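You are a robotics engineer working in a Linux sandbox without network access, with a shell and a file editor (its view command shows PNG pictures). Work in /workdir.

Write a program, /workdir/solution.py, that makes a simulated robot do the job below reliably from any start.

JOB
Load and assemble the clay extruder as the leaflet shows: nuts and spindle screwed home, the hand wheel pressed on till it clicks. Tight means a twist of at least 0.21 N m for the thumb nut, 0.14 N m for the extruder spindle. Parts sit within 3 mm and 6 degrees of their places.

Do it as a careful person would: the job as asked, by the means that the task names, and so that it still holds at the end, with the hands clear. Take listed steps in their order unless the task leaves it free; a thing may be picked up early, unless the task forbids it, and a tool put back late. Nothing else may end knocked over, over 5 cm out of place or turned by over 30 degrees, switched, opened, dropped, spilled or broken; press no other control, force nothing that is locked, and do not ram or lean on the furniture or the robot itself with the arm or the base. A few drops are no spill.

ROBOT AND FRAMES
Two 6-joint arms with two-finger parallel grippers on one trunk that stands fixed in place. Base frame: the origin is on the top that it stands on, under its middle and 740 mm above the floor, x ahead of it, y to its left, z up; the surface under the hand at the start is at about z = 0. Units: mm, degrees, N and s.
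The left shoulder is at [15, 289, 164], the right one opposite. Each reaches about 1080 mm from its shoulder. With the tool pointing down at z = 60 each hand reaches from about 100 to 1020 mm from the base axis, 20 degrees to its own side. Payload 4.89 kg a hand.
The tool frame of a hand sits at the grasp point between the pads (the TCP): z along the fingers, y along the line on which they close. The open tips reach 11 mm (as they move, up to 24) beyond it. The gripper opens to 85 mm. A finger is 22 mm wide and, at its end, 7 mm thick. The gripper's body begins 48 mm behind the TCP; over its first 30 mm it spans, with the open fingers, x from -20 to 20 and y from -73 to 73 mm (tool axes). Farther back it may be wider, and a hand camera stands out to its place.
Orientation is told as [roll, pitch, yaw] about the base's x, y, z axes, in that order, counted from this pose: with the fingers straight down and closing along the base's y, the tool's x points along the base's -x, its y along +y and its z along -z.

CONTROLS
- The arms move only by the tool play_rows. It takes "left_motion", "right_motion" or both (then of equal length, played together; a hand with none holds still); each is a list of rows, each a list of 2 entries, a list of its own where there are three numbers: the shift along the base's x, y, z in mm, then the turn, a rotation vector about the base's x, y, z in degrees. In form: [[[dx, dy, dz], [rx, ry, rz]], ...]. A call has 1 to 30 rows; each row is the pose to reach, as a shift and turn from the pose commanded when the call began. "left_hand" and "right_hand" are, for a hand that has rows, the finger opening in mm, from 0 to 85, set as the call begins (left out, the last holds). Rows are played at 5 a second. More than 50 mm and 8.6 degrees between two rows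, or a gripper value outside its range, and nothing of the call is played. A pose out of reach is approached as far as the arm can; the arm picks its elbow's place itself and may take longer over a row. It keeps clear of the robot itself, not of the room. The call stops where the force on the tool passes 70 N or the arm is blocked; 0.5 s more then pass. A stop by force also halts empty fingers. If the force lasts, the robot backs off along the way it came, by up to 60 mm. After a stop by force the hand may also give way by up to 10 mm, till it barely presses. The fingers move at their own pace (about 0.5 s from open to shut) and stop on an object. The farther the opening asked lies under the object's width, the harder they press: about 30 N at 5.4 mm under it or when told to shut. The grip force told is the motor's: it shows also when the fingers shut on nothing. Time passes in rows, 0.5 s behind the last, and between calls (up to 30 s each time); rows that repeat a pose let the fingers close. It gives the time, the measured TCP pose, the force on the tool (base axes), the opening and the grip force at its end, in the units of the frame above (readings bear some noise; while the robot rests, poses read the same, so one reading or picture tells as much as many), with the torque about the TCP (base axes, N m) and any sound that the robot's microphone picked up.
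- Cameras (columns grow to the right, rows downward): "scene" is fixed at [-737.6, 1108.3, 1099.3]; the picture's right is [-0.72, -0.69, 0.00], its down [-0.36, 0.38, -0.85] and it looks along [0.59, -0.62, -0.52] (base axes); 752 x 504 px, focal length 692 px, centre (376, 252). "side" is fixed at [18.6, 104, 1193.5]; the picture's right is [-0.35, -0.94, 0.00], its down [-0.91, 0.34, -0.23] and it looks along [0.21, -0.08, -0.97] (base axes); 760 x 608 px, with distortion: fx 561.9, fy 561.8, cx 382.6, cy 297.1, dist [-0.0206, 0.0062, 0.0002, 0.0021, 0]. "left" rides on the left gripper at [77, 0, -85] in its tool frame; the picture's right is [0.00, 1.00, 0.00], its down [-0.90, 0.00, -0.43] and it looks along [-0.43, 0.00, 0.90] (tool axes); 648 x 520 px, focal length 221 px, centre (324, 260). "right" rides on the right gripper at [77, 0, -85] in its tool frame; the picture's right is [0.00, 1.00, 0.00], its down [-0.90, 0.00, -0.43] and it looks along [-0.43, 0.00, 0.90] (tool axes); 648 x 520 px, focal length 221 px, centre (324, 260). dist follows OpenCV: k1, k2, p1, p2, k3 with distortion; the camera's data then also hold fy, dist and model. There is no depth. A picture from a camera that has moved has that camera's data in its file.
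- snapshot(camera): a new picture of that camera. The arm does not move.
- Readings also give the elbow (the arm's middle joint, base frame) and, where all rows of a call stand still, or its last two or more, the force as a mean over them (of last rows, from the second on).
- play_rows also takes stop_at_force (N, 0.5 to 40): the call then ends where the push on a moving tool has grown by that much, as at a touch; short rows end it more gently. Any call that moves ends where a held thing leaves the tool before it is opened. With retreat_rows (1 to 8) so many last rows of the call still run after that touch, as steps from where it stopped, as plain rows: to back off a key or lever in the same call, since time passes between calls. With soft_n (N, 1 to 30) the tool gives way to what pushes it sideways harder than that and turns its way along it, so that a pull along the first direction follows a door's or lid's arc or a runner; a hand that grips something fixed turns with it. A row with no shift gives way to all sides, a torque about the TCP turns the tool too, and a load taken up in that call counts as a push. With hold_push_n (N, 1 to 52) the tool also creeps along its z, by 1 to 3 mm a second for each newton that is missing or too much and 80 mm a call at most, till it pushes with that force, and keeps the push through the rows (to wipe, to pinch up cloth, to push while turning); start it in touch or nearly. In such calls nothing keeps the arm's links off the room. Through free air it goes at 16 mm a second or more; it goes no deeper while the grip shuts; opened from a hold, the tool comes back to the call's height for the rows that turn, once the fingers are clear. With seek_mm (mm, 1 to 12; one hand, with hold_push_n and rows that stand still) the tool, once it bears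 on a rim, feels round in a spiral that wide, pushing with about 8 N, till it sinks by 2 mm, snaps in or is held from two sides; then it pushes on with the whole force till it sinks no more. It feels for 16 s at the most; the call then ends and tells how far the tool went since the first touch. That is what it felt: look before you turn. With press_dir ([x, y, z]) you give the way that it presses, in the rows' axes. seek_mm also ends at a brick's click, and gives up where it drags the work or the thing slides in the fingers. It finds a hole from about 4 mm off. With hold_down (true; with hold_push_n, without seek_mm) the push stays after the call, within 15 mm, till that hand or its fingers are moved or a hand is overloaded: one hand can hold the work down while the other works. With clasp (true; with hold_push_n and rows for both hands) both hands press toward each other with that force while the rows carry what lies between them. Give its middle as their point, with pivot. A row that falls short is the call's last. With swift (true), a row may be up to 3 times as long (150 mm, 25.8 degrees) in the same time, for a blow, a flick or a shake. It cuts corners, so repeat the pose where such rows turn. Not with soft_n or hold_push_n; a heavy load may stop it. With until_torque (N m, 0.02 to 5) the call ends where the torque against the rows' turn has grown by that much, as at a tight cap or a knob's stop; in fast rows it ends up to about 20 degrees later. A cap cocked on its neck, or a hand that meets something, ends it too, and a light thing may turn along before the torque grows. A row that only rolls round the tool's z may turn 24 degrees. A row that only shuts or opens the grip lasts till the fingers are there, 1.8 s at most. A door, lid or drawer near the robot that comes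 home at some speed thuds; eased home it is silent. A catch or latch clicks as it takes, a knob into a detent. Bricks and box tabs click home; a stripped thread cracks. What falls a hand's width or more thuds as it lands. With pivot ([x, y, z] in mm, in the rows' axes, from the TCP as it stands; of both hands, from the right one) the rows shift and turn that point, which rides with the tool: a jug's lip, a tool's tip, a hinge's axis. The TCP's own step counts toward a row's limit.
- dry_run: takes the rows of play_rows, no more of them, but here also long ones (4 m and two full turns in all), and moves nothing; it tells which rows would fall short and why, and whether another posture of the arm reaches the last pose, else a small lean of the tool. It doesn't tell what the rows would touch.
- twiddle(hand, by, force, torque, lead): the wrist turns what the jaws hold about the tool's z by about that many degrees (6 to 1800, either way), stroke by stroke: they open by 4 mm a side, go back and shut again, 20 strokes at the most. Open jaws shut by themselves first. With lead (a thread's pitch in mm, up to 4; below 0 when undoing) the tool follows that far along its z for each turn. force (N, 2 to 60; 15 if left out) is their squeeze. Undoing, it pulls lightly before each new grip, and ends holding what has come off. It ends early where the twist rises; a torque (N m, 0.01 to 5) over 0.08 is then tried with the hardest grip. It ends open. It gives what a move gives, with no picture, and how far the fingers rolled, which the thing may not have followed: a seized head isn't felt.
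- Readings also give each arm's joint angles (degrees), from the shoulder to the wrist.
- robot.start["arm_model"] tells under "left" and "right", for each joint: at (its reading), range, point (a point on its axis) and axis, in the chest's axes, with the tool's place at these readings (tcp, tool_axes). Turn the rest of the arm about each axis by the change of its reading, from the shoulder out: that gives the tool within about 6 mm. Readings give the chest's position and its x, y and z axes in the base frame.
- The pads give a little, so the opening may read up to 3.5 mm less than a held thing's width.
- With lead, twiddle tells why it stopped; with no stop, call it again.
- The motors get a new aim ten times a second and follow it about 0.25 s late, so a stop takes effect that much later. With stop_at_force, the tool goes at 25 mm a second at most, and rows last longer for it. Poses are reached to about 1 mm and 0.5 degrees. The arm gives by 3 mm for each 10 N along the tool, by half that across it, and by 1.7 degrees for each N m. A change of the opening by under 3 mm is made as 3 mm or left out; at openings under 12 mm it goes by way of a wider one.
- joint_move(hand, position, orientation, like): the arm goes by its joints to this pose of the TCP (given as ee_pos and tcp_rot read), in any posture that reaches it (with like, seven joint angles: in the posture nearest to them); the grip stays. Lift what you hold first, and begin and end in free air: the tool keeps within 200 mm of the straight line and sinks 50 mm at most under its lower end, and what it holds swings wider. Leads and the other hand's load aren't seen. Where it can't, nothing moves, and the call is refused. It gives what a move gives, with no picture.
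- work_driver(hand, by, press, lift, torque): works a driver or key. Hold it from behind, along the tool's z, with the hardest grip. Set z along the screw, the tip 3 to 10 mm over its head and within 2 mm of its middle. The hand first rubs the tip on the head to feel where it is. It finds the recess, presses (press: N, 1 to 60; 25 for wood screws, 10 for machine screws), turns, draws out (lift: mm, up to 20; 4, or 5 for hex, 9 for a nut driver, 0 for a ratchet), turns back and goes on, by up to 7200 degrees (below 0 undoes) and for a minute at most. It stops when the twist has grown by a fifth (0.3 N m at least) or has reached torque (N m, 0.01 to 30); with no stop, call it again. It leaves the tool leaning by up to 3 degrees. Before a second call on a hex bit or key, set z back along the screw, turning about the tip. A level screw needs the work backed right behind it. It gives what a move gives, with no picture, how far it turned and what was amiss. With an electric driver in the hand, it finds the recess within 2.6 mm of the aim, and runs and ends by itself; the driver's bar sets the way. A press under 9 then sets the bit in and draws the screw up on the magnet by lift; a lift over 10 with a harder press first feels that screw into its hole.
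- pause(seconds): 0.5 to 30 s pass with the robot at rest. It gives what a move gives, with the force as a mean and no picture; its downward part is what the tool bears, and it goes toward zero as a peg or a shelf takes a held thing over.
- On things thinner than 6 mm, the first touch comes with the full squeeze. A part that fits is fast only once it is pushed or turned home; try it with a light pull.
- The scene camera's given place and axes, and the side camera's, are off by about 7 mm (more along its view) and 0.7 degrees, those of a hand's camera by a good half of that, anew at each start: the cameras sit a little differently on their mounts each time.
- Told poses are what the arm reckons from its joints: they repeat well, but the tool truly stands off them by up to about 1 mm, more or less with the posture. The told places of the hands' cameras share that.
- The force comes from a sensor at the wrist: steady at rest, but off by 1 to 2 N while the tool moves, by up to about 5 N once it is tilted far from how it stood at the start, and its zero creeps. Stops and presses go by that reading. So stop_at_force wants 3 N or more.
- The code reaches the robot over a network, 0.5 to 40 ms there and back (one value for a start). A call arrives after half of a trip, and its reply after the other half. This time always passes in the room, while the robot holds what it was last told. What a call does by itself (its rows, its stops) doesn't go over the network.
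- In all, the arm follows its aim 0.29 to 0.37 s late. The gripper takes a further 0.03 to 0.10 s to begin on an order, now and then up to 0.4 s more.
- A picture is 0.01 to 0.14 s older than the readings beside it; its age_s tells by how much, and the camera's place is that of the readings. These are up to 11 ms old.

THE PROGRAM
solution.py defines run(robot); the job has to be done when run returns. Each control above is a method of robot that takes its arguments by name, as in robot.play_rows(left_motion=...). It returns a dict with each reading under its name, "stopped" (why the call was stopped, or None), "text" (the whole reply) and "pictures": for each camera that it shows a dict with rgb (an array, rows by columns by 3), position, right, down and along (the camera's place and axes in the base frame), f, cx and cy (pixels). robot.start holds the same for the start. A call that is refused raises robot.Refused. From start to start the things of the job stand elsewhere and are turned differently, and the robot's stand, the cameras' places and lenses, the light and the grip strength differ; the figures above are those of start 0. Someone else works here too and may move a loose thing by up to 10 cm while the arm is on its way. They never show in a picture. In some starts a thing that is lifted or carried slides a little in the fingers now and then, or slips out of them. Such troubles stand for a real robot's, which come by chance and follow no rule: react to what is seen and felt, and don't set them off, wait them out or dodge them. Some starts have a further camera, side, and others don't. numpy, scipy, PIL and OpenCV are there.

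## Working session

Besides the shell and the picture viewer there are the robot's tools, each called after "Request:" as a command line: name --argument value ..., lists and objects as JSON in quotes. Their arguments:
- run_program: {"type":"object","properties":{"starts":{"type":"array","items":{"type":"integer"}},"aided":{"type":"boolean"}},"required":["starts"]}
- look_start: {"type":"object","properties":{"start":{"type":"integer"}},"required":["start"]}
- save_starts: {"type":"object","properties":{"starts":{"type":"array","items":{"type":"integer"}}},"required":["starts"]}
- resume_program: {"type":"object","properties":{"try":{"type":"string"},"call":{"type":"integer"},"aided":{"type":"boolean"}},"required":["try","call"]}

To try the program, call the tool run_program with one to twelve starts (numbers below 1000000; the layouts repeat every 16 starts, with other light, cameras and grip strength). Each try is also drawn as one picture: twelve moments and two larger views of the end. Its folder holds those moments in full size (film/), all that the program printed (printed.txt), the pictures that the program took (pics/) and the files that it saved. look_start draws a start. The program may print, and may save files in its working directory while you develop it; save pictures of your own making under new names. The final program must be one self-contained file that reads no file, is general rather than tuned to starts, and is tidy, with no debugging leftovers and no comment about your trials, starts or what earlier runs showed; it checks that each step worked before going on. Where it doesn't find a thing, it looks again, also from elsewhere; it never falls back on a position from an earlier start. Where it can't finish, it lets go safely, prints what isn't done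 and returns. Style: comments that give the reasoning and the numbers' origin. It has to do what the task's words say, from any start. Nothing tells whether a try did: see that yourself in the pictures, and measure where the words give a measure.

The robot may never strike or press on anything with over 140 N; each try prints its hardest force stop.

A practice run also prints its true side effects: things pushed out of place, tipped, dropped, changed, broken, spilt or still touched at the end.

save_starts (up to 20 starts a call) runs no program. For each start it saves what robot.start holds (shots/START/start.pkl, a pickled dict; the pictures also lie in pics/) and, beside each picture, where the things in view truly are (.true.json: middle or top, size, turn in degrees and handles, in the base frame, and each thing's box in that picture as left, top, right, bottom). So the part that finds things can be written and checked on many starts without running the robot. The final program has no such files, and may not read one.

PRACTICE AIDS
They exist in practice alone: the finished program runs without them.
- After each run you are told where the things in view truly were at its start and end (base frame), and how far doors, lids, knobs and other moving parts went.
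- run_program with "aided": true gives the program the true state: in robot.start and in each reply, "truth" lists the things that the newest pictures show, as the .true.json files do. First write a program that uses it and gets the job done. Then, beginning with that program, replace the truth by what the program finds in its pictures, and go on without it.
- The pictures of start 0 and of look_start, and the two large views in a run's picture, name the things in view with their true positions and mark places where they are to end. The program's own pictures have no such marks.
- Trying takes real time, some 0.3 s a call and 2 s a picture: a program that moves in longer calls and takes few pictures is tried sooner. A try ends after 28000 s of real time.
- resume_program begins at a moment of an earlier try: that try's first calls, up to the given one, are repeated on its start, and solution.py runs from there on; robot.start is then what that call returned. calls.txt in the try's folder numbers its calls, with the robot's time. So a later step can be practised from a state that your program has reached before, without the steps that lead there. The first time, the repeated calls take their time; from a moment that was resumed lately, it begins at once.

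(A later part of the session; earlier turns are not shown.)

View /workdir/tmp/a.png

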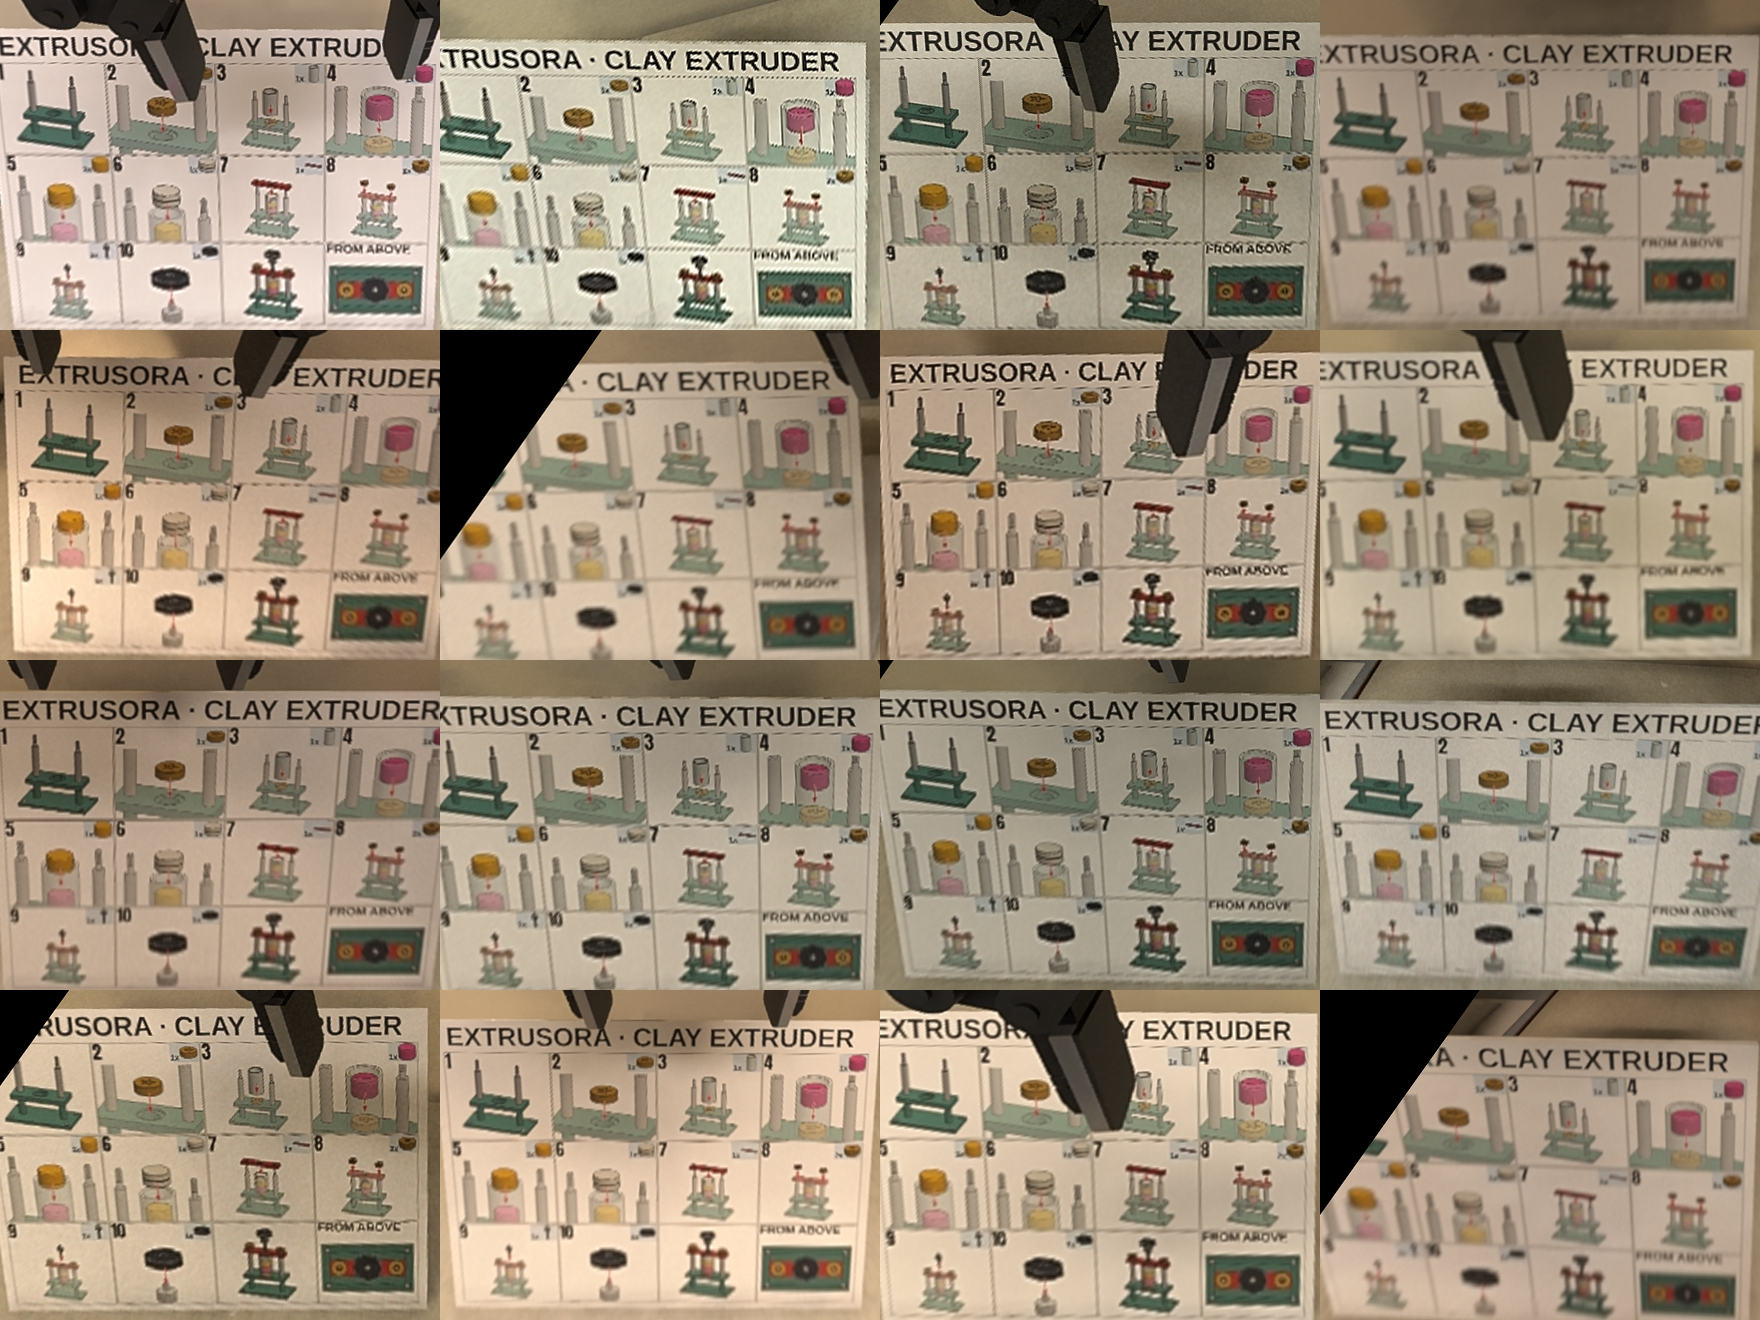

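View /workdir/tmp/m_side_2.png

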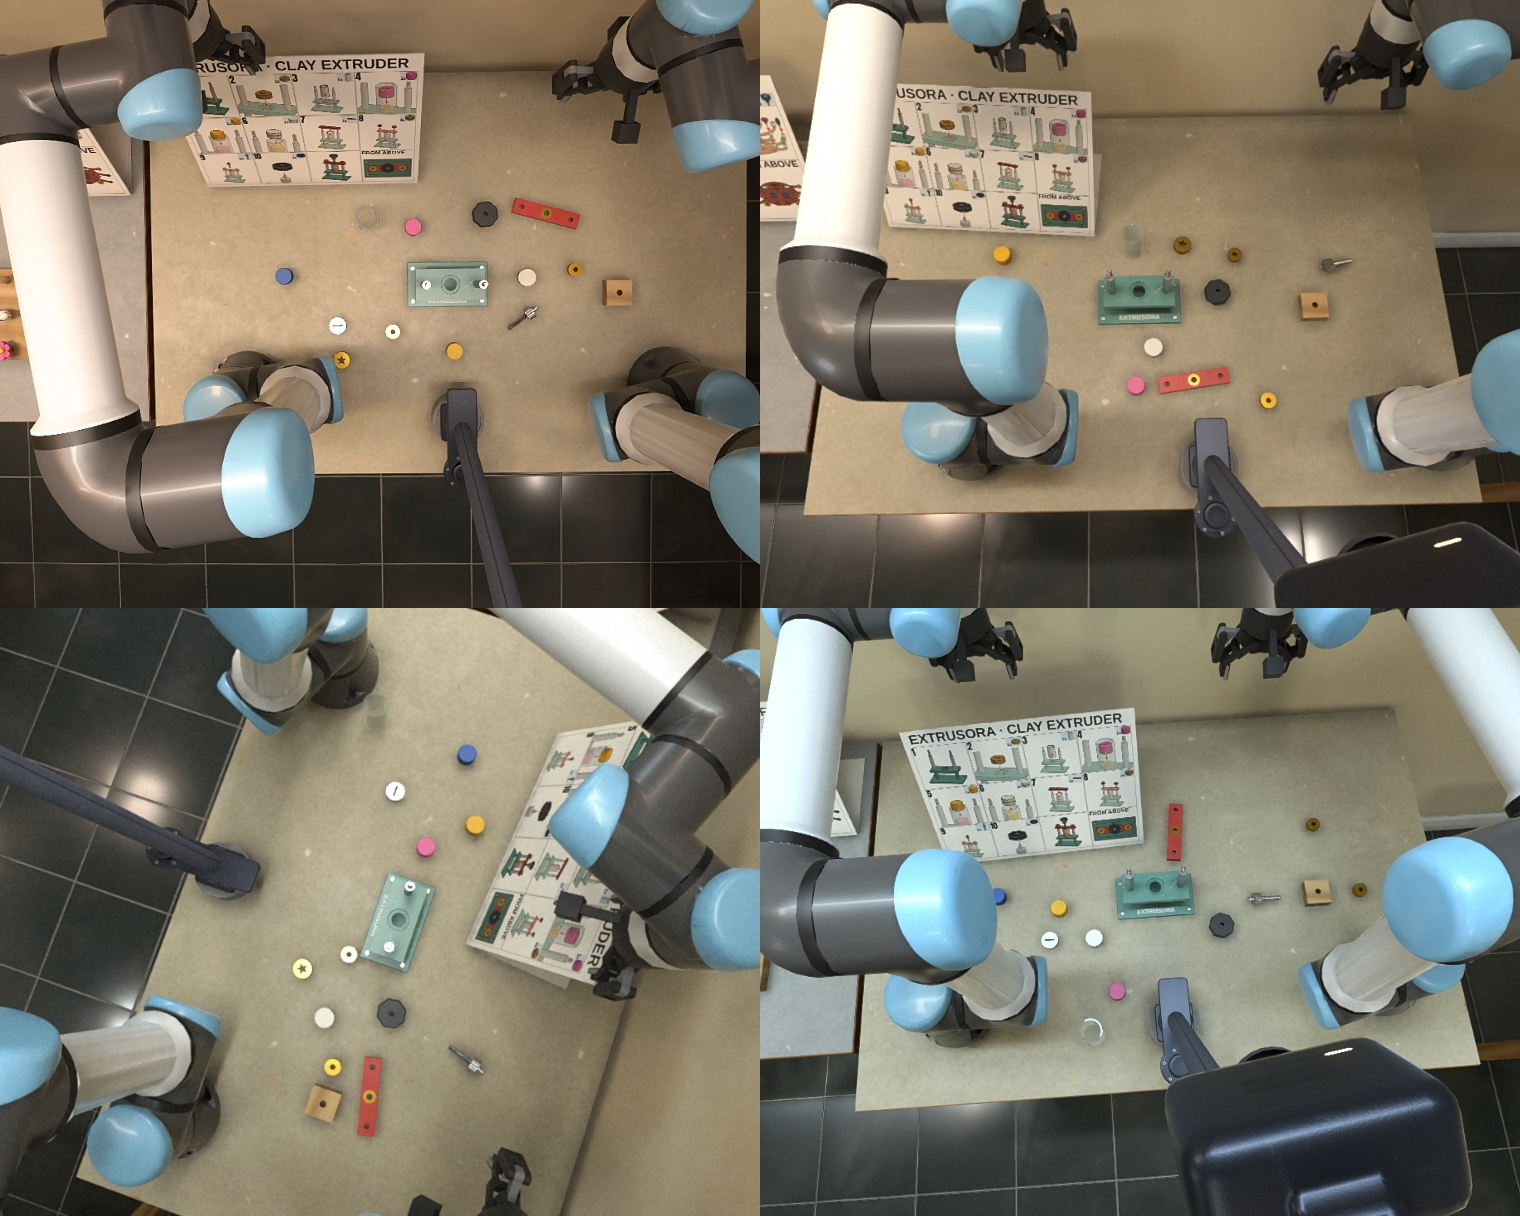

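```bash
cd /workdir; mkdir -p dev; cat > dev/ex.py <<'EOF'
"""exploration helpers"""
import numpy as np, cv2, os, sys, pickle, re
from scipy.spatial.transform import Rotation as Rot
R0=np.diag([-1.,1,-1])
def ori(rpy): return Rot.from_euler('xyz',rpy,degrees=True).as_matrix()@R0
def rv(v): return Rot.from_rotvec(v,degrees=True).as_matrix()
class B:
    def __init__(s,robot):
        s.r=robot; s.last=robot.start; s.cmd={h:s.pose(h) for h in('left','right')}; s.pics=[]
    def pose(s,h): return np.array(s.last[h+'_ee_pos'],float), ori(s.last[h+'_tcp_rot'])
    def sync(s,h): s.cmd[h]=s.pose(h)
    def show(s,h,tag=''):
        l=s.last
        std={'clock','chest position','chest axes','text','pictures','truth','stopped'}
        extra={k:v for k,v in l.items() if k not in std and not k.startswith(('left_','right_')) and 'joints allow' not in k}
        print(tag,h[0],'t',l['clock'],l[h+'_ee_pos'],l[h+'_tcp_rot'],'F',l[h+'_ft_force'],'T',l[h+'_torque'],'op',l[h+'_opening'],l[h+'_finger_force'],l['stopped'] or '',extra or '')
    def call(s,h,name,sync=True,**kw):
        s.last=getattr(s.r,name)(**kw); s.show(h,name+str({k:v for k,v in kw.items() if 'motion' not in k}))
        if sync: s.sync(h)
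        return s.last
    def go(s,h,p=None,rpy=None,grip=None,step=40,turn=8,hold=0,**kw):
        p0,Ra=s.cmd[h]
        R=Ra if rpy is None else (ori(rpy) if np.shape(rpy)==(3,) else rpy)
        p=p0 if p is None else np.array(p,float)
        d=p-p0; v=Rot.from_matrix(R@Ra.T).as_rotvec(degrees=True)
        n=int(max(1,np.ceil(np.linalg.norm(d)/step),np.ceil(np.linalg.norm(v)/turn)))
        n=min(n,30-hold)
        rows=[[list(d*i/n),list(v*i/n)] for i in range(1,n+1)]; rows+=[rows[-1]]*hold
        a={h+'_motion':rows}
        if grip is not None: a[h+'_hand']=grip
        s.last=s.r.play_rows(**a,**kw)
        s.cmd[h]=(p,R)
        if s.last['stopped'] or 'hold_push_n' in kw or 'soft_n' in kw: s.sync(h)
        s.show(h,'go '+str(np.round(p,1).tolist())+(str(kw) if kw else ''))
        return s.last
    def rel(s,h,d,**kw): return s.go(h,s.cmd[h][0]+np.array(d,float),**kw)
    def yaw(s,h,a):
        cur=s.last[h+'_tcp_rot'][2]
    def snap(s,c,tag=''):
        r=s.r.snapshot(camera=c); p=dict(r['pictures'][c]); p['tag']=tag; p['cam']=c; p['truth']=r.get('truth')
        p['state']={k:v for k,v in s.last.items() if k not in('pictures','truth')}
        s.pics.append(p); print('snap',len(s.pics)-1,c,tag); return p
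    def truth(s,name):
        for src in [p['truth'] for p in s.pics[::-1]]+[s.r.start.get('truth')]:
            t=[t for t in src or [] if name in t['name']]
            if t: return t
    def save(s): pickle.dump(s.pics,open('pics.pkl','wb'))
EOF
cat > solution.py <<'EOF'
import sys; sys.path.insert(0,'/workdir/dev')
from ex import *
def run(robot):
    b=B(robot)
    c=np.array([315,-80,0.])
    # leaflet close-ups
    a=np.radians(-97); u=np.array([np.cos(a),np.sin(a),0]); n=np.array([-np.sin(a),np.cos(a),0])
    def L(U,V): return np.array([603,189,0])+U*u+(V*186-96)*n+V*np.array([0,0,265])
    R=ori([0,-55,-7])
    b.go('left',[470,190,330],R)
    for U,V in [(-50,.72),(150,.72),(150,.2),(50,.2),(-50,.2),(-150,.2),(-100,.45),(100,.45)]:
        P=L(U,V)
        tcp=P-R[:,2]*35-R[:,0]*50
        b.go('left',tcp,R,hold=1); b.snap('left','leaf')
    b.go('left',[400,250,330],[0,0,0])
    b.go('right',c+[0,0,300],[0,0,0])
    for yaw in (0,-60,-120,-60,0,60,120,170):
        R=ori([0,0,yaw])
        for k,(dx,dy,z) in enumerate([(-45,0,205),(-110,30,260)]):
            if yaw in(-60,0) and len(b.pics)>13 and len(b.pics)<15: 
                b.go('right',c+[0,0,260],R); continue
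            b.go('right',c+R[:,0]*dx+R[:,1]*dy+[0,0,z],R,hold=2); b.snap('right','stand')
    b.go('right',c+[0,0,260],[0,0,90])
    b.go('right',c+[-10,0,230],[0,-35,0],hold=2); b.snap('right','stand')
    b.go('right',c+[-80,0,230],[0,-35,0],hold=2); 
    b.go('right',c+[-80,0,140],[0,-35,0],hold=2); b.snap('right','stand')
    b.go('right',c+[-80,0,260],[0,0,0],hold=2); 
    for g in (85,60,45,35,28,0):
        b.go('right',grip=g,hold=3); b.snap('right','fingers')
    print(b.last['text'])
    b.save()
EOF
```

```text
(no output)
```

Request:
run_program --starts '[0]' --aided true

```text
start 0: the program ran to its end; ended at 71 s after 66 calls; force stops 0; side effects: none; picture: runs/003_start0/film.png
truly, at the start (base frame, mm): star die middle [95.0, 28.0, 6.0], turned 18.0 degrees; extruder barrel middle [429.0, 5.0, 37.0], turned -76.0 degrees; pink clay billet middle [293.0, 327.0, 11.0], turned -26.0 degrees; yellow clay billet middle [316.0, 74.0, 11.0], turned 41.0 degrees; extruder piston middle [339.0, -209.0, 10.0], turned 179.0 degrees; extruder yoke middle [496.0, -122.0, 5.0], turned 176.0 degrees; thumb nut middle [235.0, -247.0, 8.0], turned -174.0 degrees; thumb nut middle [402.0, -520.0, 8.0], turned 71.0 degrees; extruder spindle middle [154.0, -136.0, 11.0], turned 167.0 degrees; hand wheel middle [401.0, -296.0, 10.0], turned 28.0 degrees; leaflet middle [603.0, 189.0, 133.0], turned -97.0 degrees; spindle rest middle [295.0, -420.0, 12.0], turned -90.0 degrees; blue clay billet middle [335.0, 240.0, 11.0], turned -90.0 degrees
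truly, at the end (base frame, mm): star die middle [95.0, 28.0, 6.0], turned 18.0 degrees; extruder barrel middle [429.0, 5.0, 37.0], turned -76.0 degrees; pink clay billet middle [293.0, 327.0, 11.0], turned -26.0 degrees; yellow clay billet middle [316.0, 74.0, 11.0], turned 41.0 degrees; extruder piston middle [339.0, -209.0, 10.0], turned 179.0 degrees; extruder yoke middle [496.0, -122.0, 5.0], turned 176.0 degrees; thumb nut middle [235.0, -247.0, 8.0], turned -174.0 degrees; thumb nut middle [402.0, -520.0, 8.0], turned 71.0 degrees; extruder spindle middle [154.0, -136.0, 11.0], turned 167.0 degrees; hand wheel middle [401.0, -296.0, 10.0], turned 28.0 degrees; blue clay billet middle [335.0, 240.0, 11.0], turned -90.0 degrees; leaflet middle [611.0, 188.0, 133.0], turned -98.0 degrees; ribbon die middle [235.0, 135.0, 6.0], turned -90.0 degrees; spindle rest middle [295.0, -420.0, 12.0], turned -90.0 degrees
 -90.7, 259.6] [0.1, -0.1, 169.9] F [-0.6, 0.8, -0.2] T [-0.11, -0.08, -0.01] op 85.1 0.1  
snap 19 right stand
go [315.0, -80.0, 260.0] r t 53.6 [314.9, -80.0, 260.3] [0.2, 0.0, 89.8] F [-0.4, -0.1, -0.4] T [-0.01, -0.05, 0.0] op 85.1 0.0  
go [305.0, -80.0, 230.0] r t 57.0 [305.6, -79.7, 229.9] [0.3, -35.0, -0.1] F [-0.1, 0.1, 0.4] T [-0.04, 0.03, 0.03] op 85.1 0.0  
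snap 20 right stand
go [235.0, -80.0, 230.0] r t 58.4 [235.3, -80.7, 230.2] [0.2, -35.0, -0.1] F [0.3, 0.2, 0.6] T [-0.06, 0.08, 0.02] op 85.1 0.1  
go [235.0, -80.0, 140.0] r t 60.0 [234.9, -80.3, 139.7] [0.3, -35.0, 0.0] F [0.3, 0.4, 0.2] T [-0.09, 0.07, -0.01] op 85.1 0.0  
snap 21 right stand
go [235.0, -80.0, 260.0] r t 62.0 [235.3, -80.2, 260.1] [-0.1, 0.0, 0.3] F [0.0, -0.1, -0.3] T [0.01, 0.01, 0.0] op 85.1 0.0  
go [235.0, -80.0, 260.0] r t 63.4 [235.3, -80.2, 260.0] [-0.2, 0.0, 0.3] F [0.2, -0.4, -0.3] T [0.03, 0.03, -0.01] op 85.1 0.0  
snap 22 right fingers
go [235.0, -80.0, 260.0] r t 65.0 [235.3, -80.2, 259.9] [-0.1, 0.0, 0.3] F [0.0, -0.3, -0.3] T [0.03, 0.02, -0.01] op 59.9 0.0  
snap 23 right fingers
go [235.0, -80.0, 260.0] r t 66.6 [235.3, -80.2, 259.9] [-0.1, 0.0, 0.3] F [0.0, -0.2, 0.0] T [0.01, 0.0, -0.01] op 45.1 0.1  
snap 24 right fingers
go [235.0, -80.0, 260.0] r t 68.2 [235.3, -80.2, 259.9] [-0.1, 0.0, 0.3] F [0.0, -0.1, -0.3] T [0.0, 0.02, 0.0] op 35.1 0.0  
snap 25 right fingers
go [235.0, -80.0, 260.0] r t 69.8 [235.3, -80.2, 259.9] [-0.1, 0.0, 0.3] F [-0.1, -0.1, -0.4] T [-0.01, 0.0, 0.0] op 28.1 0.0  
snap 26 right fingers
go [235.0, -80.0, 260.0] r t 71.4 [235.3, -80.2, 259.9] [-0.1, 0.0, 0.3] F [0.1, -0.3, -0.3] T [0.03, 0.03, 0.0] op 0.0 23.4  
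snap 27 right fingers
clock: 71.4
left_ee_pos: [400.6, 250.4, 330.1]
left_tcp_rot: [0.1, -0.1, -0.1]
left_ft_force: [-0.4, -0.3, -0.7]
left_mean force: [-0.22, -0.11, -0.74]
left_torque: [0.04, -0.06, -0.01]
left_opening: 85.1
left_finger_force: 0.1
left_joint angles: [5.9, -18.7, 0.0, 107.9, 89.4, 90.1, 5.8]
left_elbow: [-76.0, 426.9, 566.9]
right_ee_pos: [235.3, -80.2, 259.9]
right_tcp_rot: [-0.1, 0.0, 0.3]
right_ft_force: [0.1, -0.3, -0.3]
right_mean force: [0.01, -0.19, -0.29]
right_torque: [0.03, 0.03, 0.0]
right_opening: 0.0
right_finger_force: 23.4
right_joint angles: [42.3, -17.4, 0.0, 117.3, 99.8, 90.1, 42.0]
right_elbow: [-38.9, -500.8, 569.0]
right joints allow a turn about the tool's z of: [130.0, -210.0]
chest position: [-0.1, -0.1, 164.1]
chest axes: [[1.0, 0.0, 0.0], [0.0, 1.0, 0.0], [0.0, 0.0, 1.0]]
```

```bash
cd /workdir; cat > dev/mont.py <<'EOF'
import sys,pickle,cv2,numpy as np
def montage(ims,cols,out):
    h=max(i.shape[0] for i in ims); w=max(i.shape[1] for i in ims)
    ims=[cv2.copyMakeBorder(i,0,h-i.shape[0],0,w-i.shape[1],cv2.BORDER_CONSTANT) for i in ims]
    while len(ims)%cols: ims.append(np.zeros_like(ims[0]))
    cv2.imwrite(out,np.vstack([np.hstack(ims[i:i+cols]) for i in range(0,len(ims),cols)]))
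def bgr(p): return np.ascontiguousarray(p['rgb'][...,::-1])
def up(im,k): return cv2.resize(im,None,fx=k,fy=k,interpolation=cv2.INTER_CUBIC)
if __name__=='__main__':
    # mont.py run ids cols [x0,y0,x1,y1,scale]
    P=pickle.load(open(sys.argv[1]+'/pics.pkl','rb'))
    ids=eval('list('+sys.argv[2]+')'); cols=int(sys.argv[3])
    ims=[]
    for i in ids:
        im=bgr(P[i])
        if len(sys.argv)>4:
            x0,y0,x1,y1,k=eval(sys.argv[4]); im=up(im[y0:y1,x0:x1],k)
        im=im.copy(); cv2.putText(im,f"{i} {P[i].get('tag','')}",(3,14),0,0.5,(0,255,255),1)
        ims.append(im)
    montage(ims,cols,sys.argv[5] if len(sys.argv)>5 else '/workdir/tmp/a.png')
EOF
python3 -c "
import sys; sys.path.insert(0,'dev')
from mont import *
P=pickle.load(open('runs/003_start0/pics.pkl','rb'))
montage([up(bgr(p)[20:320,150:500][::-1,::-1],2.6) for p in P[:4]],2,'tmp/a.png')
montage([up(bgr(p)[20:320,150:500][::-1,::-1],2.6) for p in P[4:8]],2,'tmp/b.png')
montage([bgr(p)[:400,60:590] for p in P[8:22]],4,'tmp/c.png')
"; head -30 runs/003_start0/printed.txt
```

```text
go [470.0, 190.0, 330.0] l t 2.1 [470.1, 190.5, 330.1] [-0.3, -55.1, -6.9] F [-0.2, -2.7, 0.0] T [0.31, 0.03, 0.3] op 85.1 0.1  
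go [646.7, 234.0, 251.8] l t 3.9 [646.7, 234.1, 251.4] [-0.2, -55.0, -6.9] F [-0.5, -2.6, 0.6] T [0.28, 0.02, 0.23] op 85.1 0.1  
snap 0 left leaf
go [622.4, 35.5, 251.8] l t 5.8 [622.4, 35.4, 251.8] [-0.2, -55.0, -6.9] F [-0.3, -1.8, 0.3] T [0.23, 0.01, 0.18] op 85.1 0.1  
snap 1 left leaf
go [526.4, 47.3, 114.0] l t 7.6 [526.3, 47.4, 113.9] [-0.2, -55.0, -6.9] F [-0.1, -3.1, 0.7] T [0.34, 0.09, 0.33] op 85.1 0.0  
snap 2 left leaf
go [538.6, 146.5, 114.0] l t 9.1 [538.2, 146.7, 113.6] [-0.3, -55.0, -6.9] F [-0.6, -3.0, 1.0] T [0.36, 0.05, 0.33] op 85.1 0.0  
snap 3 left leaf
go [550.7, 245.8, 114.0] l t 10.5 [550.6, 245.6, 114.1] [-0.2, -55.0, -6.9] F [-1.3, -2.6, -0.1] T [0.29, -0.12, 0.28] op 85.1 0.0  
snap 4 left leaf
go [562.9, 345.0, 114.0] l t 11.9 [563.3, 345.5, 113.8] [-0.2, -55.0, -6.9] F [-0.5, -2.6, -0.3] T [0.29, -0.07, 0.27] op 85.1 0.0  
snap 5 left leaf
go [603.0, 289.8, 180.3] l t 13.3 [602.9, 289.5, 180.5] [-0.2, -54.9, -6.9] F [-0.2, -2.0, -0.9] T [0.22, -0.1, 0.19] op 85.1 0.1  
snap 6 left leaf
go [578.6, 91.2, 180.3] l t 15.3 [579.0, 91.3, 180.5] [-0.2, -55.0, -6.9] F [-0.4, -2.3, 0.7] T [0.27, 0.06, 0.23] op 85.1 0.1  
snap 7 left leaf
go [400.0, 250.0, 330.0] l t 18.3 [400.6, 250.4, 330.1] [0.1, -0.1, -0.1] F [-0.4, -0.4, -0.6] T [0.06, -0.07, -0.02] op 85.1 0.0  
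go [315.0, -80.0, 300.0] r t 20.7 [314.8, -79.8, 299.7] [-0.4, -0.2, 0.0] F [0.3, 0.2, 0.0] T [-0.02, 0.04, -0.01] op 85.1 0.1  
go [360.0, -80.0, 205.0] r t 22.3 [360.0, -80.0, 205.4] [0.0, 0.0, 0.1] F [-0.3, 0.3, 0.4] T [-0.07, -0.04, 0.01] op 85.1 0.0  
snap 8 right stand
go [425.0, -50.0, 260.0] r t 23.9 [424.7, -50.0, 260.0] [0.0, 0.0, 0.1] F [-0.5, 0.0, -0.2] T [-0.02, -0.07, 0.0] op 85.1 0.0  
snap 9 right stand
go [337.5, -119.0, 205.0] r t 26.5 [337.5, -119.0, 205.0] [0.0, 0.2, -59.8] F [0.0, 0.3, 0.1] T [-0.05, 0.01, 0.0] op 85.1 0.0  
snap 10 right stand
go [396.0, -160.3, 260.0] r t 28.2 [396.5, -160.2, 259.8] [0.0, 0.2, -59.7] F [-0.7, 0.4, 0.3] T [-0.08, -0.1, -0.01] op 85.1 0.0  
snap 11 right stand
go [292.5, -119.0, 205.0] r t 30.8 [292.8, -119.1, 204.9] [0.1, 0.2, -120.0] F [0.1, -0.1, 0.5] T [0.01, 0.02, 0.01] op 85.1 0.0  
snap 12 right stand
go [286.0, -190.3, 260.0] r t 32.4 [285.8, -190.5, 259.8] [0.1, 0.2, -119.9] F [-0.7, 0.2, 0.3] T [-0.05, -0.09, 0.01] op 85.1 0.1  
```

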